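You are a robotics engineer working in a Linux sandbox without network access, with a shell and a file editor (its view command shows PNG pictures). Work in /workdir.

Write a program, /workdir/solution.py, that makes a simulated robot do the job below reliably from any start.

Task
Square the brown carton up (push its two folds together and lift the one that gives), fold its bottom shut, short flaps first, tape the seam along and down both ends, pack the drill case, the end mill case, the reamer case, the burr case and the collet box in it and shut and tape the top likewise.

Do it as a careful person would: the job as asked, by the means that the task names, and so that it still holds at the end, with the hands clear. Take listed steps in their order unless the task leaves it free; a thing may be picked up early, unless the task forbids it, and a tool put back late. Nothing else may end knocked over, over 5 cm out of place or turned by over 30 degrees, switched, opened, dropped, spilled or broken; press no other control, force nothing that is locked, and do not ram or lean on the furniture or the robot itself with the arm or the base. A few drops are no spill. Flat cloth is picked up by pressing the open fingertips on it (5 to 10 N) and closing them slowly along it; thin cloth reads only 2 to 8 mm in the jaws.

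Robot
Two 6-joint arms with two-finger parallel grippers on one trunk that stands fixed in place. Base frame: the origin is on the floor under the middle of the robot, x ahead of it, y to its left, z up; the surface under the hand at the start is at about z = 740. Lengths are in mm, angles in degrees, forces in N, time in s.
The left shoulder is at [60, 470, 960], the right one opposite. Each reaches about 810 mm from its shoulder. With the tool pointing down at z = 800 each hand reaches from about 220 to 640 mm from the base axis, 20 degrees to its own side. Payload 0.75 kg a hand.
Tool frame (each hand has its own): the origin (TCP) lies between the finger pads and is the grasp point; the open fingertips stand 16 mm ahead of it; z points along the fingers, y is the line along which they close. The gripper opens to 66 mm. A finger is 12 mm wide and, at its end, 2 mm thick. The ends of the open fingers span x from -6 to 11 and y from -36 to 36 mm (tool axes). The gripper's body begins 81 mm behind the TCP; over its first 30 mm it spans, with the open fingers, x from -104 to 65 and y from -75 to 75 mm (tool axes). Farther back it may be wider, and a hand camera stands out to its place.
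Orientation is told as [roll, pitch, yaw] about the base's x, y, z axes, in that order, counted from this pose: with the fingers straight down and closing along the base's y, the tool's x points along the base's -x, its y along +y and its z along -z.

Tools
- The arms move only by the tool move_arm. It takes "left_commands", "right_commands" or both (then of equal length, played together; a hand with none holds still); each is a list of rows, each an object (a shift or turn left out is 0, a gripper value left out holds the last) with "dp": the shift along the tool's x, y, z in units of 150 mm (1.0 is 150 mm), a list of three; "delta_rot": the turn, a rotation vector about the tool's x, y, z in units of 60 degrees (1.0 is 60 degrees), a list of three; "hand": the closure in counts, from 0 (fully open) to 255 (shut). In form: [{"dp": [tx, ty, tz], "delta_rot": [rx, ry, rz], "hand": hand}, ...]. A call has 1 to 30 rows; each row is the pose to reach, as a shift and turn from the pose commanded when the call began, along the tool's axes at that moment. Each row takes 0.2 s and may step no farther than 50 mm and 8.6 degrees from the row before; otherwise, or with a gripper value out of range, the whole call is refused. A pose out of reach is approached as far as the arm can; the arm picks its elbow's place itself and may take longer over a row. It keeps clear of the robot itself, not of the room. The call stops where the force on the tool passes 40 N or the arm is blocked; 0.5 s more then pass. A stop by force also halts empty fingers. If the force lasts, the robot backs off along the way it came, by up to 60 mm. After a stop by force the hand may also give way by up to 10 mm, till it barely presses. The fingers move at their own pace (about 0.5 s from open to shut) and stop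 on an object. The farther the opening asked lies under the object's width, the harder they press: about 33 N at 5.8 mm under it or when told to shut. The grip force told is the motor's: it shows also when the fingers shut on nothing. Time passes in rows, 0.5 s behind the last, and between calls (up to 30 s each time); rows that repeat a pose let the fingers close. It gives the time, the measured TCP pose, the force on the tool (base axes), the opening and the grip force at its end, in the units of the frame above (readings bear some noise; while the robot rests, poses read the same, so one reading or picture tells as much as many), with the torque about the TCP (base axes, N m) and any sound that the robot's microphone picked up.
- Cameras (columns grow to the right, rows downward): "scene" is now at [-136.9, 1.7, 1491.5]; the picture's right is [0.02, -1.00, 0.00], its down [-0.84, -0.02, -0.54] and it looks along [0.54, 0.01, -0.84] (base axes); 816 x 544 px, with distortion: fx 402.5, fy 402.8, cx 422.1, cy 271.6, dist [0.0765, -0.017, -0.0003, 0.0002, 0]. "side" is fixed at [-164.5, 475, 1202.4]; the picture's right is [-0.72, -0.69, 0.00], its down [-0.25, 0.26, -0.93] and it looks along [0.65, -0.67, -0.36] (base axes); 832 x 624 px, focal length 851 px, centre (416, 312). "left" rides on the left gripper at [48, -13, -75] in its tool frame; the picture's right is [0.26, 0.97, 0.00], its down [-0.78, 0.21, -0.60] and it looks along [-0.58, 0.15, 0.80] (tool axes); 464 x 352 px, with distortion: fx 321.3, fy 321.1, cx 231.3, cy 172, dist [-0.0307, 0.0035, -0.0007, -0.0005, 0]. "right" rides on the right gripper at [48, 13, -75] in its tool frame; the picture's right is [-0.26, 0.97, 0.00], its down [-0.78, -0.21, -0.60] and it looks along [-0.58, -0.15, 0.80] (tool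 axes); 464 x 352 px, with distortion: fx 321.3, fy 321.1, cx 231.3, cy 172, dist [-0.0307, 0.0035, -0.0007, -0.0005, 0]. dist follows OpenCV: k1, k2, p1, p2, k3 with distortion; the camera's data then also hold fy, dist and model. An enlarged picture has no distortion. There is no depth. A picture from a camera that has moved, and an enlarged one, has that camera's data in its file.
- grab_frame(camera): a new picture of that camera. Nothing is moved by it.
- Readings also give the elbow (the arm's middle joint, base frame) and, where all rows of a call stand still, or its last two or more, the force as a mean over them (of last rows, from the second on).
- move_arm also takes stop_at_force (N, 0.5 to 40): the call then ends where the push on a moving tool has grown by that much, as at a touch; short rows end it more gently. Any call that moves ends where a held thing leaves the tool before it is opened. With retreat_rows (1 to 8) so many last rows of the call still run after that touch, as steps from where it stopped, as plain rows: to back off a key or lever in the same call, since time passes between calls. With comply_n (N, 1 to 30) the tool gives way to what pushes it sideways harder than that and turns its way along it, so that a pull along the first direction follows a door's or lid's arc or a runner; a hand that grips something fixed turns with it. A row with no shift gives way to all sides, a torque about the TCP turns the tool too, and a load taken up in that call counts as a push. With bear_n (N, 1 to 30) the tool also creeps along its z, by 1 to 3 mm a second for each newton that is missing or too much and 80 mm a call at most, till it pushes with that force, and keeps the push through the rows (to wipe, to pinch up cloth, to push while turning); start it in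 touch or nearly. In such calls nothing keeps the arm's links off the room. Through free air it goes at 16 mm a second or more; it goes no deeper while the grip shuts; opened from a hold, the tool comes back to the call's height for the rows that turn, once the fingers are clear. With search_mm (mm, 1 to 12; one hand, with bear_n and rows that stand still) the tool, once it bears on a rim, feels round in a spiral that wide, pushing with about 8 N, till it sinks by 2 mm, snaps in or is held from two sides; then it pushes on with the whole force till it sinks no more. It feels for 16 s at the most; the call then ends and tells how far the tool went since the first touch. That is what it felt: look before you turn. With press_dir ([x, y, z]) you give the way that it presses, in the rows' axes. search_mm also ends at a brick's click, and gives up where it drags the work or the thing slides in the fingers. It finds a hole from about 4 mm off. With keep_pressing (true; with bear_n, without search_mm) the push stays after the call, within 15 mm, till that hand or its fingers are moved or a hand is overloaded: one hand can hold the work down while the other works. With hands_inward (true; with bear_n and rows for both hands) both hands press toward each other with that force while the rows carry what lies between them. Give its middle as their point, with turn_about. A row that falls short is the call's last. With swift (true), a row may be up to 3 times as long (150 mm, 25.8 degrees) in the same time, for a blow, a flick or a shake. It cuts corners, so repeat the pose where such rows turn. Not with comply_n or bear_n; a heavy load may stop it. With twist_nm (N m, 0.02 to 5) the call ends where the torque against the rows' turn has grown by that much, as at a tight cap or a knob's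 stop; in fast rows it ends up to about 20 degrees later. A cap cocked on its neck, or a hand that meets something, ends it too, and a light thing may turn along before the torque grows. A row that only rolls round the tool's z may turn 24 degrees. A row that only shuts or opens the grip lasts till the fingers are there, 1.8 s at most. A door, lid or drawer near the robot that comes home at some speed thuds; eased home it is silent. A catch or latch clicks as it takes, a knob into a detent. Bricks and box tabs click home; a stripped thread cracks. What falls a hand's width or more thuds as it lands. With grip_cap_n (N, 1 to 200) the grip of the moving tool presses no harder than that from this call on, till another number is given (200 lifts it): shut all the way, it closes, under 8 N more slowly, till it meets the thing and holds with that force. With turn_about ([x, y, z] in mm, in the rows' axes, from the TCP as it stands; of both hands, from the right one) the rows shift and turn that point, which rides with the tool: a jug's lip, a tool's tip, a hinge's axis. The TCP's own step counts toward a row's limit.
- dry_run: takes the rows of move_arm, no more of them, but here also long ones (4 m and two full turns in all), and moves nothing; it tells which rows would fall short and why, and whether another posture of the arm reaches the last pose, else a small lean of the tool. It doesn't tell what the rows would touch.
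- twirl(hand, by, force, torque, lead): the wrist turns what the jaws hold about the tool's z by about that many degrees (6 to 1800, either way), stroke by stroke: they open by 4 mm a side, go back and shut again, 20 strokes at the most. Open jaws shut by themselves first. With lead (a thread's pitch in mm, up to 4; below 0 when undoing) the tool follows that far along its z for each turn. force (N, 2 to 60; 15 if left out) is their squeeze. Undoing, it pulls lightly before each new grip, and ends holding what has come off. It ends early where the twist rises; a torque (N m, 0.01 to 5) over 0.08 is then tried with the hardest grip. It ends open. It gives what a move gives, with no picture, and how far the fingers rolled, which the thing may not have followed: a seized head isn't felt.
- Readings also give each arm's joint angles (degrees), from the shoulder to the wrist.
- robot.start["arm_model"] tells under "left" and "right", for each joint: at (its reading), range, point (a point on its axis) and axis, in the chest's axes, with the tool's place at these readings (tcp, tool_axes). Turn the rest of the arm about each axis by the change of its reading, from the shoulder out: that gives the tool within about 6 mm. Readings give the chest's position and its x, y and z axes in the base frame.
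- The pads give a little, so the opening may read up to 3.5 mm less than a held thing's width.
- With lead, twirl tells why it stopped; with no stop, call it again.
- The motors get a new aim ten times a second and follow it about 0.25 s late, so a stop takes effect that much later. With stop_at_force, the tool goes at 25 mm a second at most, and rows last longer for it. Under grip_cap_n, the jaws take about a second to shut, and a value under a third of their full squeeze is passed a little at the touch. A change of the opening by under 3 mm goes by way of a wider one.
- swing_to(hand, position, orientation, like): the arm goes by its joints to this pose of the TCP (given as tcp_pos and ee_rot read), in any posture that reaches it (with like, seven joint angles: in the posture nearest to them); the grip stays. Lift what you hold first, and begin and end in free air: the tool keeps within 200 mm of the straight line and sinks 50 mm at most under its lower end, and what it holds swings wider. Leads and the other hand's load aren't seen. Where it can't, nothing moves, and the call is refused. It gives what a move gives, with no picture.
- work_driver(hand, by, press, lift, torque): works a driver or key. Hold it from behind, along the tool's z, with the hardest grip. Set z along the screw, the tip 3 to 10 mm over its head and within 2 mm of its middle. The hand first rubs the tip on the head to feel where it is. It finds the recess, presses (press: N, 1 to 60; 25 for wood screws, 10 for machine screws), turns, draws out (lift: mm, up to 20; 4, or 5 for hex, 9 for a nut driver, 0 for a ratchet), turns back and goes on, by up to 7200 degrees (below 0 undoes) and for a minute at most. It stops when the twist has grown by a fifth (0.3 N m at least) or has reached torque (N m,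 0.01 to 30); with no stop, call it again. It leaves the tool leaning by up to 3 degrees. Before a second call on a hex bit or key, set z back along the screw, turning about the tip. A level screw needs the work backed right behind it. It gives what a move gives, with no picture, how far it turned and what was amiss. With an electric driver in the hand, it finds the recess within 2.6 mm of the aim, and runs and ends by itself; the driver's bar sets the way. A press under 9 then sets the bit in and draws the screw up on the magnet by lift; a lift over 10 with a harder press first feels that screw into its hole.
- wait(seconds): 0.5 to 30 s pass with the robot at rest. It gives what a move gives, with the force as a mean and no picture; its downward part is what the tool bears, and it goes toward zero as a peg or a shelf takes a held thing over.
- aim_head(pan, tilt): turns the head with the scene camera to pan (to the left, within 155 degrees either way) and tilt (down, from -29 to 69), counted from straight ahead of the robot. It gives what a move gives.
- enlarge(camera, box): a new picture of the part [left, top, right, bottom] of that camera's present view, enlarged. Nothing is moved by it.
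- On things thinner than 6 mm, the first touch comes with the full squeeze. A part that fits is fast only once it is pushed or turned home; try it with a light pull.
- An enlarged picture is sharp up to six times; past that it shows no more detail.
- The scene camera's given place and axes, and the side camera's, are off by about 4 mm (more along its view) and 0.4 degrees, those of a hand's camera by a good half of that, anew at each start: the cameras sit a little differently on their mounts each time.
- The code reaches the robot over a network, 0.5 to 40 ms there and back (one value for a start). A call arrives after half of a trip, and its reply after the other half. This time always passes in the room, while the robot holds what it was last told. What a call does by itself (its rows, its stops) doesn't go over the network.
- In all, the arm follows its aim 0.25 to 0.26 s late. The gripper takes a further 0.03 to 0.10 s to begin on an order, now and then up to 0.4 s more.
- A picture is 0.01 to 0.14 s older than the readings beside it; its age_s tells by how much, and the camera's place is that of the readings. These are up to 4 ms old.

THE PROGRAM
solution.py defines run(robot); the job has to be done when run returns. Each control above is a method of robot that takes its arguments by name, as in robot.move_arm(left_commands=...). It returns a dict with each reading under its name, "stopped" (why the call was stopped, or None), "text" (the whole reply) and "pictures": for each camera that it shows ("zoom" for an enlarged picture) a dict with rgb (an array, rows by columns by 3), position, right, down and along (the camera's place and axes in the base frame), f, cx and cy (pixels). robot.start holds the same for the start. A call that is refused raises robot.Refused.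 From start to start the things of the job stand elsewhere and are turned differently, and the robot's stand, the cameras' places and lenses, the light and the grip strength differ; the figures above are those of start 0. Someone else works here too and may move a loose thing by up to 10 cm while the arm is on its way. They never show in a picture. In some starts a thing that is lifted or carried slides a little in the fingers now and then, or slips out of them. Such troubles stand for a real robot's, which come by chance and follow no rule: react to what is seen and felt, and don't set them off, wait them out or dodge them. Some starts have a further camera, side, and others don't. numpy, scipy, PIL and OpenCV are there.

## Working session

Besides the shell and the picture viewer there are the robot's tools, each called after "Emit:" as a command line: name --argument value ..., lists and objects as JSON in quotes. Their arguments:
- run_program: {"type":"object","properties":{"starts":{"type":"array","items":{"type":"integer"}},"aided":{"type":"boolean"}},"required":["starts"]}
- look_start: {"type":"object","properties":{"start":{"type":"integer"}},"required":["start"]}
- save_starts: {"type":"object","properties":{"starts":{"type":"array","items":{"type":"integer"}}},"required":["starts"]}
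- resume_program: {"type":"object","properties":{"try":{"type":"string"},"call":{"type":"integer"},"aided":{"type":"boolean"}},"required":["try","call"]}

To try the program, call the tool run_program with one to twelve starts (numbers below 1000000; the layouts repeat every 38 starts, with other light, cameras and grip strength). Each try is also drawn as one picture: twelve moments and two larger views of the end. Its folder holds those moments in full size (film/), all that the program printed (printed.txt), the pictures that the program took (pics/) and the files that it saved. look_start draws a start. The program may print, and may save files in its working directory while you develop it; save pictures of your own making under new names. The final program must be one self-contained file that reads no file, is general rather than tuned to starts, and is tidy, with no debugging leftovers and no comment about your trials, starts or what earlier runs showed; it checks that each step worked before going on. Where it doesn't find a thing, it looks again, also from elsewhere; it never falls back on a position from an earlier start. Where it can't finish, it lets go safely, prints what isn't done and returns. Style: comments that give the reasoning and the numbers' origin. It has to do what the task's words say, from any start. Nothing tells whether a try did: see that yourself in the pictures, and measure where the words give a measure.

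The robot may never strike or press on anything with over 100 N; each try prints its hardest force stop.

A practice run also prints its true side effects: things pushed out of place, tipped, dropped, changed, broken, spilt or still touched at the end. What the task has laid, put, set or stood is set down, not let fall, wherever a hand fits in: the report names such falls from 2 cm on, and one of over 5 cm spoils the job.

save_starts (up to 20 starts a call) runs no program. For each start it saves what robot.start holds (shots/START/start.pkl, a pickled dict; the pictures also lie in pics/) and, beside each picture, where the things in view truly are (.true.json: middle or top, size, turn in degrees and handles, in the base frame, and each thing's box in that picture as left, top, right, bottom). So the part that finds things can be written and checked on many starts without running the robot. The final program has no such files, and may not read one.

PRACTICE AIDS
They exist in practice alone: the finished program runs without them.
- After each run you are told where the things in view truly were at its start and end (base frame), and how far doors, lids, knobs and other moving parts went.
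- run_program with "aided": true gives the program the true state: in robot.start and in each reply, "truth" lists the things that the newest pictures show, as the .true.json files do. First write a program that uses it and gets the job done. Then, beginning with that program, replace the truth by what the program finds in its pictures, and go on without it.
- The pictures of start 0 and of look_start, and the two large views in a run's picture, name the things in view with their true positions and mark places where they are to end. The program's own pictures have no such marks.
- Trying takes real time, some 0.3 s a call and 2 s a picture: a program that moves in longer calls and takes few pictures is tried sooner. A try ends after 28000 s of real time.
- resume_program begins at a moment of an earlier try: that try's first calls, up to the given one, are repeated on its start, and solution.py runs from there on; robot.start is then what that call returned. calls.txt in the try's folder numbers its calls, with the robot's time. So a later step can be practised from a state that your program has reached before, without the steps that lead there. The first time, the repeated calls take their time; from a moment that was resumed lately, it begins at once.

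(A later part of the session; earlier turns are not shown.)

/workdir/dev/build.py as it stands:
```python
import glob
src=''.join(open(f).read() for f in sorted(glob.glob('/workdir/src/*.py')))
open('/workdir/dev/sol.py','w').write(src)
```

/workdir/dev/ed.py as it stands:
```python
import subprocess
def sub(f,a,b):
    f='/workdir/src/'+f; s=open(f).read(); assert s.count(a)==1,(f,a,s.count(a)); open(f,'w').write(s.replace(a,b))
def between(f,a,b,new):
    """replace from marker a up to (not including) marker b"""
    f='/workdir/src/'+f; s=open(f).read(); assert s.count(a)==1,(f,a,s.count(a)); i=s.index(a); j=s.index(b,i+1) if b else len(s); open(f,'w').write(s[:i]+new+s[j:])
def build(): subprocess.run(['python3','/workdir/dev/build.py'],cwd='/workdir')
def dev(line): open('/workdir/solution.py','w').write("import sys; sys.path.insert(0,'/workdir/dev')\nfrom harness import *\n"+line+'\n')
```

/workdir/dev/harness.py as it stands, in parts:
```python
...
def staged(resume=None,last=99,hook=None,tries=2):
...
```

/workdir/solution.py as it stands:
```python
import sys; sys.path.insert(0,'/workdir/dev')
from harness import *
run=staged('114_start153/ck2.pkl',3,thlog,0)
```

Emit:
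resume_program --try "runs/114_start153" --call 202 --aided true

```text
start 153: the program ran to its end; ended at 460 s after 37 calls; force stops 0; side effects: none; picture: runs/116_start153/film.png
truly, at the start (base frame, mm): brown carton middle [460.0, -188.0, 742.0], turned -76.0 degrees; drill case middle [316.0, -5.0, 751.0], turned 39.0 degrees; brown carton inside top [419.0, -198.0, 818.0], turned -76.0 degrees; end mill case middle [331.0, 156.0, 752.0], turned 160.0 degrees; reamer case middle [609.0, -37.0, 753.0], turned -107.0 degrees; burr case middle [479.0, 86.0, 750.0], turned 76.0 degrees; collet box middle [573.0, 118.0, 764.0], turned 173.0 degrees; brown carton left bottom flap middle [374.0, -184.0, 748.0], turned to 0.0 degrees (shut 90.0, open 0.0); brown carton front bottom flap middle [376.0, -209.0, 742.0], turned to 0.0 degrees (shut 90.0, open 0.0); brown carton left wall middle [454.0, -164.0, 748.0], turned to 2.0 degrees (shut 90.0, open 0.0); brown carton back bottom flap middle [414.0, -355.0, 751.0], turned to 0.0 degrees (shut 90.0, open 0.0); brown carton back wall middle [497.0, -333.0, 751.0], turned to 178.0 degrees (shut 90.0, open 0.0); brown carton right bottom flap middle [424.0, -378.0, 744.0], turned to -0.0 degrees (shut 90.0, open 0.0); brown carton left top flap middle [533.0, -143.0, 748.0], turned to 0.0 degrees (shut 90.0, open 0.0); brown carton front top flap middle [543.0, -166.0, 742.0], turned to 0.0 degrees (shut 90.0, open 0.0); brown carton back top flap middle [581.0, -312.0, 751.0], turned to 0.0 degrees (shut 90.0, open 0.0)
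truly, at the end (base frame, mm): brown carton middle [339.0, -156.0, 864.0], turned -42.0 degrees; drill case middle [392.0, 194.0, 751.0], turned -90.0 degrees; brown carton inside top [391.0, -100.0, 906.0], turned -42.0 degrees; end mill case middle [555.0, 256.0, 752.0], turned -90.0 degrees; reamer case middle [572.0, -739.0, 753.0], turned -87.0 degrees; burr case middle [465.0, 270.0, 750.0], turned -92.0 degrees; collet box middle [551.0, 168.0, 764.0], turned -91.0 degrees; brown carton front bottom flap middle [339.0, -156.0, 950.0], turned to 0.2 degrees (shut 90.0, open 0.0); brown carton right bottom flap middle [467.0, -169.0, 946.0], turned to 0.0 degrees (shut 90.0, open 0.0); brown carton back bottom flap middle [444.0, -44.0, 950.0], turned to 0.0 degrees (shut 90.0, open 0.0); brown carton right wall middle [467.0, -169.0, 864.0], turned to 88.9 degrees (shut 90.0, open 0.0); brown carton left bottom flap middle [316.0, -32.0, 946.0], turned to 0.0 degrees (shut 90.0, open 0.0)
truly, parts that move: brown carton left bottom flap turns from 90 (shut) to 0 (open) degrees: 0 at the start, 0 to 0 on the way, 0 at the end; brown carton front bottom flap turns from 90 (shut) to 0 (open) degrees: 0 at the start, 0 to 0.2 on the way, 0.2 at the end; brown carton left wall turns from 90 (shut) to 0 (open) degrees: 2 at the start, 2 to 93 on the way, 88.9 at the end; brown carton back bottom flap turns from 90 (shut) to 0 (open) degrees: 0 at the start, 0 to 0 on the way, 0 at the end; brown carton back wall turns from 90 (shut) to 0 (open) degrees: 178 at the start, 87 to 178 on the way, 91.1 at the end; brown carton right bottom flap turns from 90 (shut) to 0 (open) degrees: -0 at the start, -0 to -0 on the way, 0 at the end; brown carton left top flap turns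 from 90 (shut) to 0 (open) degrees: 0 at the start, 0 to 0 on the way, 0 at the end; brown carton front top flap turns from 90 (shut) to 0 (open) degrees: 0 at the start, 0 to 1.1 on the way, 1.1 at the end
```

```bash
cd /workdir/dev; cat ../runs/116*/log.txt | cut -c1-250
```

```text
[212] t=433 th 74.3 mid [ 413.6 -183.3  815.7] up [ 1. -0.  0.] tips in box [-100.4    3.3   -3.2] [111.5  -4.3   6.4] lag [-4.6 -3.2 -0.2] [-0.6  2.8  0.4] 0
[214] t=435 th 73.8 mid [ 413.7 -184.   815.7] up [ 1. -0.  0.] tips in box [-100.8    3.8   -2.8] [110.8  -5.    5. ] lag [-5.2 -2.9 -0.6] [0.  2.7 1.7] 10
[216] t=436 th 79.2 mid [ 405.3 -158.8  836. ] up [ 1.  -0.  -0.1] tips in box [-100.7    3.2   -1. ] [109.8  -4.    5.4] lag [-1.9 -2.4 10.1] [1.4 1.2 0.2] 10
[218] t=438 th 79.5 mid [ 397.9 -134.   862.9] up [ 1.  -0.  -0.2] tips in box [-101.     4.5   -1.1] [109.9  -3.2   5.1] lag [-0.9 -2.4  9.4] [1.3 1.9 0.8] 10
[220] t=440 th 79.7 mid [ 390.9 -101.9  899.3] up [ 0.7 -0.  -0.7] tips in box [-100.3    5.     0.6] [110.1  -0.7   4. ] lag [-1.6 -0.2  8.2] [-2.7  3.8  2.6] 10
[222] t=442 th 79.7 mid [ 389.3 -102.9  902.7] up [ 0.6  0.1 -0.8] tips in box [-100.2    4.1   -0.9] [109.   -1.1   3.1] lag [0.3 0.5 6.4] [-0.5  3.1 -1. ] 10
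[224] t=444 th 79.7 mid [ 389.2 -103.   904.2] up [ 0.4  0.2 -0.9] tips in box [-99.5   3.6  -0.3] [108.8  -0.7   3.6] lag [-0.4  0.6  4.2] [-1.9  2.  -1.7] 10
[226] t=445 th 86.4 mid [ 390.3 -103.4  906.6] up [ 0.2  0.1 -1. ] tips in box [-100.     3.8   -1.2] [107.4  -0.5   3.5] lag [-2.7 -1.1  1.4] [-0.6  2.1 -2. ] 10
[228] t=447 th 92.1 mid [ 392.1 -103.8  907.5] up [ 0.  0. -1.] tips in box [-99.9   3.9  -2.1] [105.8   0.9   3.9] lag [-5.5 -2.6  1.7] [-0.3  2.8 -1.9] 10
[230] t=449 th 93.0 mid [ 391.5 -103.   865.5] up [ 0.  0. -1.] tips in box [-100.     3.5   -2.9] [106.    1.3   3.6] lag [-4.5 -3.1  0.3] [ 0.6  2.9 -2.3] 10
[232] t=451 th 88.9 mid [ 391.5 -100.3  864. ] up [ 0.  0. -1.] tips in box [-102.     4.8   -2.7] [112.8  -0.3   1.3] lag [-4.  -3.8  2.7] [-1.9  2.8 -2.3] 0
[234] t=452 th 88.9 mid [ 391.5 -100.3  864. ] up [ 0.  0. -1.] tips in box [-114.4    8.9   -3.3] [126.4  -0.8   0.6] lag [-4.1 -3.   6.6] [-1.8  3.8 -2.7] 0
== [239] 3 stand it bottom up t=458 cpu=5 heard 
    [339.0, -156.0, 864.0] -42.0 90 bbf=0 fbf=0.2 lbf=0 rbf=0 rw=88.9
    true [ 391.5 -100.3  863.6] yaw -42.2 up [ 0. -0. -1.] th 88.9 | seen [ 394.6 -104.9  138.    -1.1  912.     2.9    1.    -0.5    0.4]
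```

```bash
cd /workdir/dev; python3 - <<'EOF'
from ed import *
dev("run=staged(None,99,None,4)")
EOF
```

```text
(no output)
```

Emit:
run_program --starts '[161,157,163,164,165,166,167,168,169,170,171,172]' --aided true

```text
start 161: the program ran to its end; ended at 1404 s after 680 calls; force stops 0; side effects: none; picture: runs/117_start161/film.png
truly, at the start (base frame, mm): brown carton middle [379.0, -353.0, 742.0], turned -15.0 degrees; drill case middle [381.0, -153.0, 751.0], turned 15.0 degrees; brown carton inside top [369.0, -394.0, 818.0], turned -15.0 degrees; end mill case middle [363.0, -45.0, 752.0], turned -16.0 degrees; reamer case middle [576.0, -154.0, 753.0], turned -114.0 degrees; burr case middle [456.0, 132.0, 750.0], turned 120.0 degrees; collet box middle [478.0, 7.0, 764.0], turned -91.0 degrees; brown carton left wall middle [355.0, -346.0, 748.0], turned to 2.0 degrees (shut 90.0, open 0.0); brown carton left bottom flap middle [334.0, -426.0, 748.0], turned to 0.0 degrees (shut 90.0, open 0.0); brown carton front bottom flap middle [357.0, -436.0, 742.0], turned to 0.0 degrees (shut 90.0, open 0.0); brown carton left top flap middle [376.0, -267.0, 748.0], turned to 0.0 degrees (shut 90.0, open 0.0); brown carton front top flap middle [401.0, -269.0, 742.0], turned to 0.0 degrees (shut 90.0, open 0.0); brown carton back wall middle [524.0, -391.0, 751.0], turned to 178.0 degrees (shut 90.0, open 0.0); brown carton back bottom flap middle [502.0, -474.0, 751.0], turned to 0.0 degrees (shut 90.0, open 0.0); brown carton back top flap middle [546.0, -308.0, 751.0], turned to 0.0 degrees (shut 90.0, open 0.0); brown carton right bottom flap middle [528.0, -477.0, 744.0], turned to -0.0 degrees (shut 90.0, open 0.0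)
truly, at the end (base frame, mm): brown carton middle [450.0, -31.0, 790.0], turned -40.0 degrees; drill case middle [453.0, -118.0, 758.0], turned -128.0 degrees; brown carton inside top [401.0, -90.0, 748.0], turned -40.0 degrees; end mill case middle [365.0, -47.0, 759.0], turned 53.0 degrees; reamer case middle [405.0, -85.0, 756.0], turned 50.0 degrees; burr case middle [387.0, -105.0, 779.0], turned -130.0 degrees; collet box middle [431.0, -57.0, 793.0], turned -40.0 degrees; brown carton back top flap middle [378.0, -122.0, 838.0], turned to 90.0 degrees (shut 90.0, open 0.0); brown carton right top flap middle [450.0, -133.0, 834.0], turned to 90.1 degrees (shut 90.0, open 0.0); brown carton back wall middle [354.0, -151.0, 790.0], turned to 91.4 degrees (shut 90.0, open 0.0); brown carton right wall middle [480.0, -157.0, 790.0], turned to 88.6 degrees (shut 90.0, open 0.0)
truly, parts that move: brown carton left wall turns from 90 (shut) to 0 (open) degrees: 2 at the start, 2 to 97.8 on the way, 88.6 at the end; brown carton left bottom flap turns from 90 (shut) to 0 (open) degrees: 0 at the start, 0 to 162.5 on the way, 89.7 at the end; brown carton front bottom flap turns from 90 (shut) to 0 (open) degrees: 0 at the start, -0.2 to 90.5 on the way, 90 at the end; brown carton left top flap turns from 90 (shut) to 0 (open) degrees: 0 at the start, 0 to 145.2 on the way, 90 at the end; brown carton front top flap turns from 90 (shut) to 0 (open) degrees: 0 at the start, -121.5 to 90.3 on the way, 90.3 at the end; brown carton back wall turns from 90 (shut) to 0 (open) degrees: 178 at the start, 82.2 to 178 on the way, 91.4 at the end; brown carton back bottom flap turns from 90 (shut) to 0 (open) degrees: 0 at the start, -1.1 to 90.5 on the way, 90 at the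 end; brown carton back top flap turns from 90 (shut) to 0 (open) degrees: 0 at the start, -130.3 to 90.3 on the way, 90 at the end

start 157: the program ran to its end; ended at 514 s after 251 calls; force stops 0; side effects: none; picture: runs/117_start157/film.png
truly, at the start (base frame, mm): brown carton middle [385.0, -185.0, 742.0], turned -90.0 degrees; drill case middle [345.0, 5.0, 751.0], turned 0.0 degrees; brown carton inside top [343.0, -185.0, 818.0], turned -90.0 degrees; end mill case middle [316.0, 162.0, 752.0], turned 98.0 degrees; reamer case middle [591.0, -49.0, 753.0], turned 111.0 degrees; burr case middle [532.0, 224.0, 750.0], turned -44.0 degrees; collet box middle [395.0, 214.0, 764.0], turned -60.0 degrees; brown carton back top flap middle [471.0, -335.0, 751.0], turned to 0.0 degrees (shut 90.0, open 0.0); brown carton back wall middle [385.0, -335.0, 751.0], turned to 178.0 degrees (shut 90.0, open 0.0); brown carton right top flap middle [467.0, -360.0, 744.0], turned to -0.0 degrees (shut 90.0, open 0.0); brown carton right wall middle [385.0, -360.0, 744.0], turned to 2.0 degrees (shut 90.0, open 0.0); brown carton back bottom flap middle [299.0, -335.0, 751.0], turned to 0.0 degrees (shut 90.0, open 0.0); brown carton right bottom flap middle [303.0, -360.0, 744.0], turned to -0.0 degrees (shut 90.0, open 0.0); brown carton front top flap middle [471.0, -185.0, 742.0], turned to 0.0 degrees (shut 90.0, open 0.0); brown carton left wall middle [385.0, -160.0, 748.0], turned to 2.0 degrees (shut 90.0, open 0.0); brown carton left bottom flap middle [303.0, -160.0, 748.0], turned to 0.0 degrees (shut 90.0, open 0.0)
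truly, at the end (base frame, mm): brown carton middle [287.0, -161.0, 864.0], turned -74.0 degrees; drill case middle [354.0, 255.0, 751.0], turned -89.0 degrees; brown carton inside top [361.0, -140.0, 906.0], turned -74.0 degrees; end mill case middle [442.0, 252.0, 752.0], turned -90.0 degrees; reamer case middle [279.0, 256.0, 753.0], turned -89.0 degrees; burr case middle [532.0, 224.0, 750.0], turned -44.0 degrees; collet box middle [593.0, 288.0, 764.0], turned 92.0 degrees; brown carton right bottom flap middle [388.0, -240.0, 946.0], turned to 0.7 degrees (shut 90.0, open 0.0); brown carton front bottom flap middle [287.0, -161.0, 950.0], turned to 0.2 degrees (shut 90.0, open 0.0); brown carton back bottom flap middle [436.0, -124.0, 950.0], turned to 0.2 degrees (shut 90.0, open 0.0); brown carton right wall middle [389.0, -241.0, 864.0], turned to 88.0 degrees (shut 90.0, open 0.0); brown carton left bottom flap middle [334.0, -44.0, 946.0], turned to 0.0 degrees (shut 90.0, open 0.0)
truly, parts that move: brown carton back top flap turns from 90 (shut) to 0 (open) degrees: 0 at the start, 0 to 0 on the way, -0 at the end; brown carton back wall turns from 90 (shut) to 0 (open) degrees: 178 at the start, 68.4 to 178 on the way, 92 at the end; brown carton right top flap turns from 90 (shut) to 0 (open) degrees: -0 at the start, -0 to -0 on the way, -0 at the end; brown carton right wall turns from 90 (shut) to 0 (open) degrees: 2 at the start, 2 to 111.6 on the way, 88 at the end; brown carton back bottom flap turns from 90 (shut) to 0 (open) degrees: 0 at the start, 0 to 0.2 on the way, 0.2 at the end; brown carton right bottom flap turns from 90 (shut) to 0 (open) degrees: -0 at the start, -0 to 0.7 on the way, 0.7 at the end; brown carton front top flap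 turns from 90 (shut) to 0 (open) degrees: 0 at the start, 0 to 0.1 on the way, 0.1 at the end; brown carton left wall turns from 90 (shut) to 0 (open) degrees: 2 at the start, 2 to 111.6 on the way, 88 at the end

start 163: the program ran to its end; ended at 1172 s after 575 calls; force stops 0; side effects: none; picture: runs/117_start163/film.png
truly, at the start (base frame, mm): brown carton middle [358.0, -149.0, 742.0], turned -89.0 degrees; drill case middle [397.0, 59.0, 751.0], turned 83.0 degrees; brown carton inside top [316.0, -150.0, 818.0], turned -89.0 degrees; end mill case middle [397.0, 236.0, 752.0], turned 0.0 degrees; reamer case middle [520.0, 130.0, 753.0], turned 36.0 degrees; burr case middle [654.0, 170.0, 750.0], turned 15.0 degrees; collet box middle [516.0, 266.0, 764.0], turned 139.0 degrees; brown carton left wall middle [357.0, -124.0, 748.0], turned to 2.0 degrees (shut 90.0, open 0.0); brown carton left bottom flap middle [275.0, -126.0, 748.0], turned to 0.0 degrees (shut 90.0, open 0.0); brown carton front bottom flap middle [272.0, -151.0, 742.0], turned to 0.0 degrees (shut 90.0, open 0.0); brown carton left top flap middle [440.0, -122.0, 748.0], turned to 0.0 degrees (shut 90.0, open 0.0); brown carton front top flap middle [444.0, -147.0, 742.0], turned to 0.0 degrees (shut 90.0, open 0.0); brown carton back wall middle [362.0, -299.0, 751.0], turned to 178.0 degrees (shut 90.0, open 0.0); brown carton back bottom flap middle [276.0, -301.0, 751.0], turned to 0.0 degrees (shut 90.0, open 0.0); brown carton right wall middle [362.0, -324.0, 744.0], turned to 2.0 degrees (shut 90.0, open 0.0); brown carton back top flap middle [448.0, -297.0, 751.0], turned to 0.0 degrees (shut 90.0, open 0.0)
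truly, at the end (base frame, mm): brown carton middle [450.0, -41.0, 790.0], turned -39.0 degrees; drill case middle [446.0, -127.0, 758.0], turned 48.0 degrees; brown carton inside top [402.0, -101.0, 748.0], turned -39.0 degrees; end mill case middle [366.0, -59.0, 759.0], turned 54.0 degrees; reamer case middle [403.0, -98.0, 756.0], turned -129.0 degrees; burr case middle [384.0, -124.0, 779.0], turned -127.0 degrees; collet box middle [424.0, -71.0, 793.0], turned 51.0 degrees; blue tape gun middle [444.0, -538.0, 769.0], turned 0.0 degrees; brown carton back top flap middle [378.0, -132.0, 838.0], turned to 90.1 degrees (shut 90.0, open 0.0); brown carton right top flap middle [451.0, -142.0, 834.0], turned to 90.0 degrees (shut 90.0, open 0.0); brown carton back wall middle [354.0, -161.0, 790.0], turned to 90.7 degrees (shut 90.0, open 0.0); brown carton right wall middle [481.0, -166.0, 790.0], turned to 89.3 degrees (shut 90.0, open 0.0)
truly, parts that move: brown carton left wall turns from 90 (shut) to 0 (open) degrees: 2 at the start, 2 to 101.2 on the way, 89.3 at the end; brown carton left bottom flap turns from 90 (shut) to 0 (open) degrees: 0 at the start, 0 to 161 on the way, 89.7 at the end; brown carton front bottom flap turns from 90 (shut) to 0 (open) degrees: 0 at the start, -0.1 to 90.5 on the way, 90 at the end; brown carton left top flap turns from 90 (shut) to 0 (open) degrees: 0 at the start, 0 to 145.2 on the way, 90 at the end; brown carton front top flap turns from 90 (shut) to 0 (open) degrees: 0 at the start, -121.5 to 90.3 on the way, 90.3 at the end; brown carton back wall turns from 90 (shut) to 0 (open) degrees: 178 at the start, 78.8 to 178 on the way, 90.7 at the end; brown carton back bottom flap turns from 90 (shut) to 0 (open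) degrees: 0 at the start, 0 to 90.6 on the way, 90 at the end; brown carton right wall turns from 90 (shut) to 0 (open) degrees: 2 at the start, 2 to 101.2 on the way, 89.3 at the end

start 164: the program ran to its end; ended at 1543 s after 784 calls; force stops 0; side effects: none; picture: runs/117_start164/film.png
truly, at the start (base frame, mm): brown carton middle [361.0, -253.0, 742.0], turned -76.0 degrees; drill case middle [337.0, 134.0, 751.0], turned 165.0 degrees; brown carton inside top [320.0, -263.0, 818.0], turned -76.0 degrees; end mill case middle [420.0, 43.0, 752.0], turned -163.0 degrees; reamer case middle [420.0, -83.0, 753.0], turned 34.0 degrees; burr case middle [546.0, -131.0, 750.0], turned 123.0 degrees; collet box middle [576.0, 10.0, 764.0], turned -116.0 degrees; brown carton back bottom flap middle [313.0, -419.0, 751.0], turned to 0.0 degrees (shut 90.0, open 0.0); brown carton back wall middle [397.0, -398.0, 751.0], turned to 178.0 degrees (shut 90.0, open 0.0); brown carton right bottom flap middle [323.0, -442.0, 744.0], turned to -0.0 degrees (shut 90.0, open 0.0); brown carton right wall middle [403.0, -423.0, 744.0], turned to 2.0 degrees (shut 90.0, open 0.0); brown carton front bottom flap middle [277.0, -273.0, 742.0], turned to 0.0 degrees (shut 90.0, open 0.0); brown carton left bottom flap middle [275.0, -248.0, 748.0], turned to 0.0 degrees (shut 90.0, open 0.0); brown carton back top flap middle [481.0, -378.0, 751.0], turned to 0.0 degrees (shut 90.0, open 0.0); brown carton left wall middle [355.0, -228.0, 748.0], turned to 2.0 degrees (shut 90.0, open 0.0); brown carton right top flap middle [483.0, -403.0, 744.0], turned to -0.0 degrees (shut 90.0, open 0.0)
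truly, at the end (base frame, mm): brown carton middle [451.0, -49.0, 790.0], turned -42.0 degrees; drill case middle [450.0, -139.0, 758.0], turned 47.0 degrees; brown carton inside top [400.0, -106.0, 748.0], turned -42.0 degrees; end mill case middle [362.0, -66.0, 759.0], turned 50.0 degrees; reamer case middle [409.0, -103.0, 756.0], turned -131.0 degrees; burr case middle [391.0, -128.0, 779.0], turned -131.0 degrees; collet box middle [432.0, -68.0, 793.0], turned -43.0 degrees; brown carton back top flap middle [378.0, -138.0, 838.0], turned to 89.8 degrees (shut 90.0, open 0.0); brown carton right top flap middle [448.0, -151.0, 834.0], turned to 90.1 degrees (shut 90.0, open 0.0); brown carton back wall middle [352.0, -167.0, 790.0], turned to 92.2 degrees (shut 90.0, open 0.0); brown carton right wall middle [478.0, -176.0, 790.0], turned to 87.8 degrees (shut 90.0, open 0.0); blue tape gun middle [526.0, -664.0, 769.0], turned 9.0 degrees
truly, parts that move: brown carton back bottom flap turns from 90 (shut) to 0 (open) degrees: 0 at the start, -1.2 to 90.5 on the way, 90 at the end; brown carton back wall turns from 90 (shut) to 0 (open) degrees: 178 at the start, 51.9 to 178 on the way, 92.2 at the end; brown carton right bottom flap turns from 90 (shut) to 0 (open) degrees: -0 at the start, -0 to 162.8 on the way, 89.7 at the end; brown carton right wall turns from 90 (shut) to 0 (open) degrees: 2 at the start, 2 to 128.1 on the way, 87.8 at the end; brown carton front bottom flap turns from 90 (shut) to 0 (open) degrees: 0 at the start, 0 to 90.5 on the way, 90 at the end; brown carton left bottom flap turns from 90 (shut) to 0 (open) degrees: 0 at the start, 0 to 162 on the way, 89.7 at the end; brown carton back top flap turns from 90 (shut) to 0 (open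) degrees: 0 at the start, -124.9 to 90.3 on the way, 89.8 at the end; brown carton left wall turns from 90 (shut) to 0 (open) degrees: 2 at the start, 2 to 128.1 on the way, 87.8 at the end

start 165: the program ran to its end; ended at 1249 s after 611 calls; force stops 0; side effects: none; picture: runs/117_start165/film.png
truly, at the start (base frame, mm): brown carton middle [478.0, -107.0, 742.0], turned -84.0 degrees; drill case middle [403.0, 89.0, 751.0], turned 82.0 degrees; brown carton inside top [437.0, -112.0, 818.0], turned -84.0 degrees; end mill case middle [324.0, 167.0, 752.0], turned 100.0 degrees; reamer case middle [610.0, 237.0, 753.0], turned 149.0 degrees; burr case middle [625.0, 97.0, 750.0], turned 157.0 degrees; collet box middle [530.0, 125.0, 764.0], turned -106.0 degrees; brown carton left bottom flap middle [394.0, -91.0, 748.0], turned to 0.0 degrees (shut 90.0, open 0.0); brown carton front bottom flap middle [393.0, -116.0, 742.0], turned to 0.0 degrees (shut 90.0, open 0.0); brown carton left wall middle [476.0, -82.0, 748.0], turned to 2.0 degrees (shut 90.0, open 0.0); brown carton back bottom flap middle [409.0, -265.0, 751.0], turned to 0.0 degrees (shut 90.0, open 0.0); brown carton right bottom flap middle [416.0, -290.0, 744.0], turned to -0.0 degrees (shut 90.0, open 0.0); brown carton back wall middle [495.0, -256.0, 751.0], turned to 178.0 degrees (shut 90.0, open 0.0); brown carton left top flap middle [557.0, -73.0, 748.0], turned to 0.0 degrees (shut 90.0, open 0.0); brown carton right wall middle [498.0, -281.0, 744.0], turned to 2.0 degrees (shut 90.0, open 0.0); brown carton front top flap middle [564.0, -97.0, 742.0], turned to 0.0 degrees (shut 90.0, open 0.0)
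truly, at the end (base frame, mm): brown carton middle [452.0, -36.0, 790.0], turned -39.0 degrees; drill case middle [453.0, -123.0, 758.0], turned -128.0 degrees; brown carton inside top [404.0, -96.0, 748.0], turned -39.0 degrees; end mill case middle [365.0, -52.0, 759.0], turned 51.0 degrees; reamer case middle [404.0, -88.0, 756.0], turned -129.0 degrees; burr case middle [388.0, -113.0, 779.0], turned 55.0 degrees; collet box middle [431.0, -61.0, 793.0], turned 52.0 degrees; blue tape gun middle [461.0, -513.0, 769.0], turned 28.0 degrees; brown carton back top flap middle [381.0, -127.0, 838.0], turned to 90.1 degrees (shut 90.0, open 0.0); brown carton right top flap middle [454.0, -137.0, 834.0], turned to 90.0 degrees (shut 90.0, open 0.0); brown carton back wall middle [357.0, -157.0, 790.0], turned to 90.8 degrees (shut 90.0, open 0.0); brown carton right wall middle [484.0, -161.0, 790.0], turned to 89.2 degrees (shut 90.0, open 0.0)
truly, parts that move: brown carton left bottom flap turns from 90 (shut) to 0 (open) degrees: 0 at the start, 0 to 163.5 on the way, 89.7 at the end; brown carton front bottom flap turns from 90 (shut) to 0 (open) degrees: 0 at the start, -1.1 to 90.6 on the way, 90 at the end; brown carton left wall turns from 90 (shut) to 0 (open) degrees: 2 at the start, 2 to 130.8 on the way, 89.2 at the end; brown carton back bottom flap turns from 90 (shut) to 0 (open) degrees: 0 at the start, -1.5 to 90.6 on the way, 90 at the end; brown carton right bottom flap turns from 90 (shut) to 0 (open) degrees: -0 at the start, -0 to 161.5 on the way, 89.7 at the end; brown carton back wall turns from 90 (shut) to 0 (open) degrees: 178 at the start, 49.2 to 178 on the way, 90.8 at the end; brown carton left top flap turns from 90 (shut) to 0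 (open) degrees: 0 at the start, 0 to 145.2 on the way, 90 at the end; brown carton right wall turns from 90 (shut) to 0 (open) degrees: 2 at the start, 2 to 130.8 on the way, 89.2 at the end

start 166: the program ran to its end; ended at 1248 s after 618 calls; force stops 0; side effects: none; picture: runs/117_start166/film.png
truly, at the start (base frame, mm): drill case middle [406.0, 50.0, 751.0], turned 152.0 degrees; brown carton inside top [413.0, -240.0, 818.0], turned -96.0 degrees; end mill case middle [505.0, -48.0, 752.0], turned 89.0 degrees; reamer case middle [535.0, 193.0, 753.0], turned 3.0 degrees; burr case middle [346.0, -102.0, 750.0], turned 171.0 degrees; collet box middle [589.0, 91.0, 764.0], turned 158.0 degrees; brown carton back bottom flap middle [353.0, -385.0, 751.0], turned to 0.0 degrees (shut 90.0, open 0.0); brown carton right bottom flap middle [354.0, -410.0, 744.0], turned to -0.0 degrees (shut 90.0, open 0.0); brown carton back wall middle [439.0, -394.0, 751.0], turned to 178.0 degrees (shut 90.0, open 0.0); brown carton right wall middle [436.0, -419.0, 744.0], turned to 2.0 degrees (shut 90.0, open 0.0); brown carton front bottom flap middle [370.0, -236.0, 742.0], turned to 0.0 degrees (shut 90.0, open 0.0); brown carton left bottom flap middle [376.0, -211.0, 748.0], turned to 0.0 degrees (shut 90.0, open 0.0); brown carton left wall middle [458.0, -220.0, 748.0], turned to 2.0 degrees (shut 90.0, open 0.0); brown carton back top flap middle [525.0, -403.0, 751.0], turned to 0.0 degrees (shut 90.0, open 0.0); brown carton right top flap middle [518.0, -428.0, 744.0], turned to -0.0 degrees (shut 90.0, open 0.0); brown carton front top flap middle [541.0, -254.0, 742.0], turned to 0.0 degrees (shut 90.0, open 0.0)
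truly, at the end (base frame, mm): brown carton middle [456.0, -42.0, 790.0], turned -39.0 degrees; drill case middle [452.0, -132.0, 758.0], turned -127.0 degrees; brown carton inside top [407.0, -101.0, 748.0], turned -39.0 degrees; end mill case middle [368.0, -63.0, 759.0], turned -129.0 degrees; reamer case middle [408.0, -99.0, 756.0], turned -128.0 degrees; burr case middle [394.0, -115.0, 779.0], turned -129.0 degrees; collet box middle [439.0, -62.0, 793.0], turned -129.0 degrees; brown carton back top flap middle [385.0, -133.0, 838.0], turned to 90.1 degrees (shut 90.0, open 0.0); brown carton right top flap middle [457.0, -143.0, 834.0], turned to 90.0 degrees (shut 90.0, open 0.0); blue tape gun middle [447.0, -635.0, 769.0], turned 10.0 degrees; brown carton back wall middle [361.0, -163.0, 790.0], turned to 91.4 degrees (shut 90.0, open 0.0); brown carton right wall middle [487.0, -167.0, 790.0], turned to 88.6 degrees (shut 90.0, open 0.0)
truly, parts that move: brown carton back bottom flap turns from 90 (shut) to 0 (open) degrees: 0 at the start, 0 to 90.6 on the way, 90 at the end; brown carton right bottom flap turns from 90 (shut) to 0 (open) degrees: -0 at the start, -0 to 164.2 on the way, 89.7 at the end; brown carton back wall turns from 90 (shut) to 0 (open) degrees: 178 at the start, 81.3 to 178 on the way, 91.4 at the end; brown carton right wall turns from 90 (shut) to 0 (open) degrees: 2 at the start, 2 to 98.7 on the way, 88.6 at the end; brown carton front bottom flap turns from 90 (shut) to 0 (open) degrees: 0 at the start, 0 to 90.5 on the way, 90 at the end; brown carton left bottom flap turns from 90 (shut) to 0 (open) degrees: 0 at the start, 0 to 162.4 on the way, 89.7 at the end; brown carton left wall turns from 90 (shut) to 0 (open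) degrees: 2 at the start, 2 to 98.7 on the way, 88.6 at the end; brown carton back top flap turns from 90 (shut) to 0 (open) degrees: 0 at the start, -126.8 to 90.3 on the way, 90.1 at the end

start 167: the program ran to its end; ended at 1373 s after 659 calls; force stops 1, the hardest at 41 N; side effects: none; picture: runs/117_start167/film.png
truly, at the start (base frame, mm): brown carton middle [345.0, -305.0, 742.0], turned -73.0 degrees; drill case middle [347.0, -126.0, 751.0], turned -163.0 degrees; brown carton inside top [304.0, -317.0, 818.0], turned -73.0 degrees; end mill case middle [320.0, 48.0, 752.0], turned -90.0 degrees; reamer case middle [494.0, -118.0, 753.0], turned -154.0 degrees; burr case middle [475.0, -22.0, 750.0], turned 175.0 degrees; collet box middle [421.0, 61.0, 764.0], turned 160.0 degrees; brown carton back bottom flap middle [306.0, -473.0, 751.0], turned to 0.0 degrees (shut 90.0, open 0.0); brown carton back wall middle [389.0, -448.0, 751.0], turned to 178.0 degrees (shut 90.0, open 0.0); brown carton front bottom flap middle [262.0, -330.0, 742.0], turned to 0.0 degrees (shut 90.0, open 0.0); brown carton left bottom flap middle [258.0, -305.0, 748.0], turned to 0.0 degrees (shut 90.0, open 0.0); brown carton back top flap middle [471.0, -423.0, 751.0], turned to 0.0 degrees (shut 90.0, open 0.0); brown carton left wall middle [337.0, -281.0, 748.0], turned to 2.0 degrees (shut 90.0, open 0.0); blue tape gun middle [385.0, -641.0, 769.0], turned 7.0 degrees; brown carton front top flap middle [427.0, -279.0, 742.0], turned to 0.0 degrees (shut 90.0, open 0.0); brown carton left top flap middle [416.0, -256.0, 748.0], turned to 0.0 degrees (shut 90.0, open 0.0)
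truly, at the end (base frame, mm): brown carton middle [455.0, -46.0, 790.0], turned -40.0 degrees; drill case middle [461.0, -129.0, 758.0], turned 52.0 degrees; brown carton inside top [406.0, -105.0, 748.0], turned -40.0 degrees; end mill case middle [374.0, -59.0, 759.0], turned 52.0 degrees; reamer case middle [417.0, -97.0, 756.0], turned -132.0 degrees; burr case middle [392.0, -123.0, 779.0], turned 51.0 degrees; collet box middle [440.0, -65.0, 793.0], turned -40.0 degrees; brown carton back top flap middle [384.0, -137.0, 838.0], turned to 90.1 degrees (shut 90.0, open 0.0); brown carton right top flap middle [456.0, -147.0, 834.0], turned to 90.0 degrees (shut 90.0, open 0.0); blue tape gun middle [389.0, -637.0, 769.0], turned 6.0 degrees; brown carton back wall middle [359.0, -166.0, 790.0], turned to 91.3 degrees (shut 90.0, open 0.0); brown carton right wall middle [486.0, -171.0, 790.0], turned to 88.7 degrees (shut 90.0, open 0.0); brown carton front top flap middle [431.0, -75.0, 838.0], turned to 90.3 degrees (shut 90.0, open 0.0)
truly, parts that move: brown carton back bottom flap turns from 90 (shut) to 0 (open) degrees: 0 at the start, -1.5 to 90.6 on the way, 90 at the end; brown carton back wall turns from 90 (shut) to 0 (open) degrees: 178 at the start, 52.2 to 178 on the way, 91.3 at the end; brown carton front bottom flap turns from 90 (shut) to 0 (open) degrees: 0 at the start, -0.4 to 90.6 on the way, 90 at the end; brown carton left bottom flap turns from 90 (shut) to 0 (open) degrees: 0 at the start, 0 to 163.7 on the way, 89.7 at the end; brown carton back top flap turns from 90 (shut) to 0 (open) degrees: 0 at the start, -118.7 to 90.3 on the way, 90.1 at the end; brown carton left wall turns from 90 (shut) to 0 (open) degrees: 2 at the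 start, 2 to 127.8 on the way, 88.7 at the end; brown carton front top flap turns from 90 (shut) to 0 (open) degrees: 0 at the start, -124.7 to 90.3 on the way, 90.3 at the end; brown carton left top flap turns from 90 (shut) to 0 (open) degrees: 0 at the start, 0 to 145.2 on the way, 90 at the end

start 168: the program ran to its end; ended at 1197 s after 593 calls; force stops 0; side effects: none; picture: runs/117_start168/film.png
truly, at the start (base frame, mm): brown carton middle [359.0, -247.0, 742.0], turned -98.0 degrees; drill case middle [339.0, 3.0, 751.0], turned -29.0 degrees; brown carton inside top [317.0, -241.0, 818.0], turned -98.0 degrees; end mill case middle [390.0, 116.0, 752.0], turned 20.0 degrees; reamer case middle [473.0, -60.0, 753.0], turned -60.0 degrees; burr case middle [575.0, 49.0, 750.0], turned -95.0 degrees; collet box middle [511.0, 161.0, 764.0], turned -57.0 degrees; brown carton left wall middle [362.0, -222.0, 748.0], turned to 2.0 degrees (shut 90.0, open 0.0); brown carton left bottom flap middle [281.0, -211.0, 748.0], turned to 0.0 degrees (shut 90.0, open 0.0); brown carton front bottom flap middle [273.0, -235.0, 742.0], turned to 0.0 degrees (shut 90.0, open 0.0); brown carton left top flap middle [444.0, -234.0, 748.0], turned to 0.0 degrees (shut 90.0, open 0.0); brown carton front top flap middle [444.0, -259.0, 742.0], turned to 0.0 degrees (shut 90.0, open 0.0); brown carton back wall middle [339.0, -396.0, 751.0], turned to 178.0 degrees (shut 90.0, open 0.0); brown carton back bottom flap middle [253.0, -384.0, 751.0], turned to 0.0 degrees (shut 90.0, open 0.0); brown carton back top flap middle [424.0, -407.0, 751.0], turned to 0.0 degrees (shut 90.0, open 0.0); leaflet middle [686.0, -233.0, 873.0], turned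 -87.0 degrees
truly, at the end (base frame, mm): brown carton middle [455.0, -42.0, 790.0], turned -40.0 degrees; drill case middle [451.0, -132.0, 758.0], turned 50.0 degrees; brown carton inside top [405.0, -101.0, 748.0], turned -40.0 degrees; end mill case middle [366.0, -66.0, 759.0], turned -128.0 degrees; reamer case middle [407.0, -103.0, 756.0], turned 51.0 degrees; burr case middle [390.0, -125.0, 779.0], turned 51.0 degrees; collet box middle [436.0, -67.0, 793.0], turned 50.0 degrees; blue tape gun middle [448.0, -569.0, 769.0], turned -3.0 degrees; brown carton back top flap middle [385.0, -134.0, 838.0], turned to 90.1 degrees (shut 90.0, open 0.0); brown carton right top flap middle [455.0, -145.0, 834.0], turned to 90.1 degrees (shut 90.0, open 0.0); brown carton back wall middle [360.0, -163.0, 790.0], turned to 92.4 degrees (shut 90.0, open 0.0); brown carton right wall middle [485.0, -168.0, 790.0], turned to 87.6 degrees (shut 90.0, open 0.0)
truly, parts that move: brown carton left wall turns from 90 (shut) to 0 (open) degrees: 2 at the start, 2 to 102.9 on the way, 87.6 at the end; brown carton left bottom flap turns from 90 (shut) to 0 (open) degrees: 0 at the start, 0 to 161.7 on the way, 89.7 at the end; brown carton front bottom flap turns from 90 (shut) to 0 (open) degrees: 0 at the start, 0 to 90.5 on the way, 90 at the end; brown carton left top flap turns from 90 (shut) to 0 (open) degrees: 0 at the start, 0 to 145.2 on the way, 90 at the end; brown carton front top flap turns from 90 (shut) to 0 (open) degrees: 0 at the start, -120.8 to 90.3 on the way, 90.3 at the end; brown carton back wall turns from 90 (shut) to 0 (open) degrees: 178 at the start, 77.2 to 178 on the way, 92.4 at the end; brown carton back bottom flap turns from 90 (shut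) to 0 (open) degrees: 0 at the start, 0 to 90.4 on the way, 90 at the end; brown carton back top flap turns from 90 (shut) to 0 (open) degrees: 0 at the start, -126.6 to 90.3 on the way, 90.1 at the end

start 169: the program ran to its end; ended at 1333 s after 655 calls; force stops 0; side effects: none; picture: runs/117_start169/film.png
truly, at the start (base frame, mm): brown carton middle [530.0, -196.0, 742.0], turned -93.0 degrees; drill case middle [374.0, -119.0, 751.0], turned 95.0 degrees; brown carton inside top [488.0, -194.0, 818.0], turned -93.0 degrees; end mill case middle [479.0, 5.0, 752.0], turned -20.0 degrees; reamer case middle [341.0, 156.0, 753.0], turned 20.0 degrees; burr case middle [461.0, 152.0, 750.0], turned 0.0 degrees; collet box middle [378.0, -15.0, 764.0], turned -66.0 degrees; brown carton back bottom flap middle [437.0, -342.0, 751.0], turned to 0.0 degrees (shut 90.0, open 0.0); brown carton right bottom flap middle [440.0, -367.0, 744.0], turned to -0.0 degrees (shut 90.0, open 0.0); brown carton back wall middle [524.0, -346.0, 751.0], turned to 178.0 degrees (shut 90.0, open 0.0); brown carton front bottom flap middle [444.0, -192.0, 742.0], turned to 0.0 degrees (shut 90.0, open 0.0); brown carton left bottom flap middle [449.0, -167.0, 748.0], turned to 0.0 degrees (shut 90.0, open 0.0); brown carton back top flap middle [610.0, -350.0, 751.0], turned to 0.0 degrees (shut 90.0, open 0.0); brown carton left wall middle [531.0, -171.0, 748.0], turned to 2.0 degrees (shut 90.0, open 0.0); brown carton front top flap middle [617.0, -200.0, 742.0], turned to 0.0 degrees (shut 90.0, open 0.0); blue tape gun middle [476.0, -586.0, 769.0], turned 22.0 degrees
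truly, at the end (base frame, mm): brown carton middle [452.0, -40.0, 790.0], turned -41.0 degrees; drill case middle [447.0, -129.0, 758.0], turned -130.0 degrees; brown carton inside top [402.0, -98.0, 748.0], turned -41.0 degrees; end mill case middle [368.0, -61.0, 759.0], turned 52.0 degrees; reamer case middle [403.0, -100.0, 756.0], turned -132.0 degrees; burr case middle [388.0, -121.0, 779.0], turned -132.0 degrees; collet box middle [435.0, -63.0, 793.0], turned -130.0 degrees; blue tape gun middle [475.0, -582.0, 769.0], turned 23.0 degrees; brown carton back top flap middle [381.0, -131.0, 838.0], turned to 90.1 degrees (shut 90.0, open 0.0); brown carton right top flap middle [451.0, -143.0, 834.0], turned to 90.0 degrees (shut 90.0, open 0.0); brown carton back wall middle [356.0, -160.0, 790.0], turned to 92.5 degrees (shut 90.0, open 0.0); brown carton right wall middle [481.0, -167.0, 790.0], turned to 87.5 degrees (shut 90.0, open 0.0); brown carton left top flap middle [357.0, -57.0, 834.0], turned to 90.0 degrees (shut 90.0, open 0.0)
truly, parts that move: brown carton back bottom flap turns from 90 (shut) to 0 (open) degrees: 0 at the start, -1.5 to 90.4 on the way, 90 at the end; brown carton right bottom flap turns from 90 (shut) to 0 (open) degrees: -0 at the start, -0 to 161.2 on the way, 89.7 at the end; brown carton back wall turns from 90 (shut) to 0 (open) degrees: 178 at the start, 82.5 to 178 on the way, 92.5 at the end; brown carton front bottom flap turns from 90 (shut) to 0 (open) degrees: 0 at the start, -0.1 to 90.4 on the way, 90 at the end; brown carton left bottom flap turns from 90 (shut) to 0 (open) degrees: 0 at the start, 0 to 158.5 on the way, 89.7 at the end; brown carton back top flap turns from 90 (shut) to 0 (open) degrees: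 0 at the start, -117.4 to 90.3 on the way, 90.1 at the end; brown carton left wall turns from 90 (shut) to 0 (open) degrees: 2 at the start, 2 to 97.5 on the way, 87.5 at the end; brown carton front top flap turns from 90 (shut) to 0 (open) degrees: 0 at the start, -120.5 to 90.3 on the way, 90.3 at the end

start 170: the program ran to its end; ended at 793 s after 403 calls; force stops 0; side effects: none; picture: runs/117_start170/film.png
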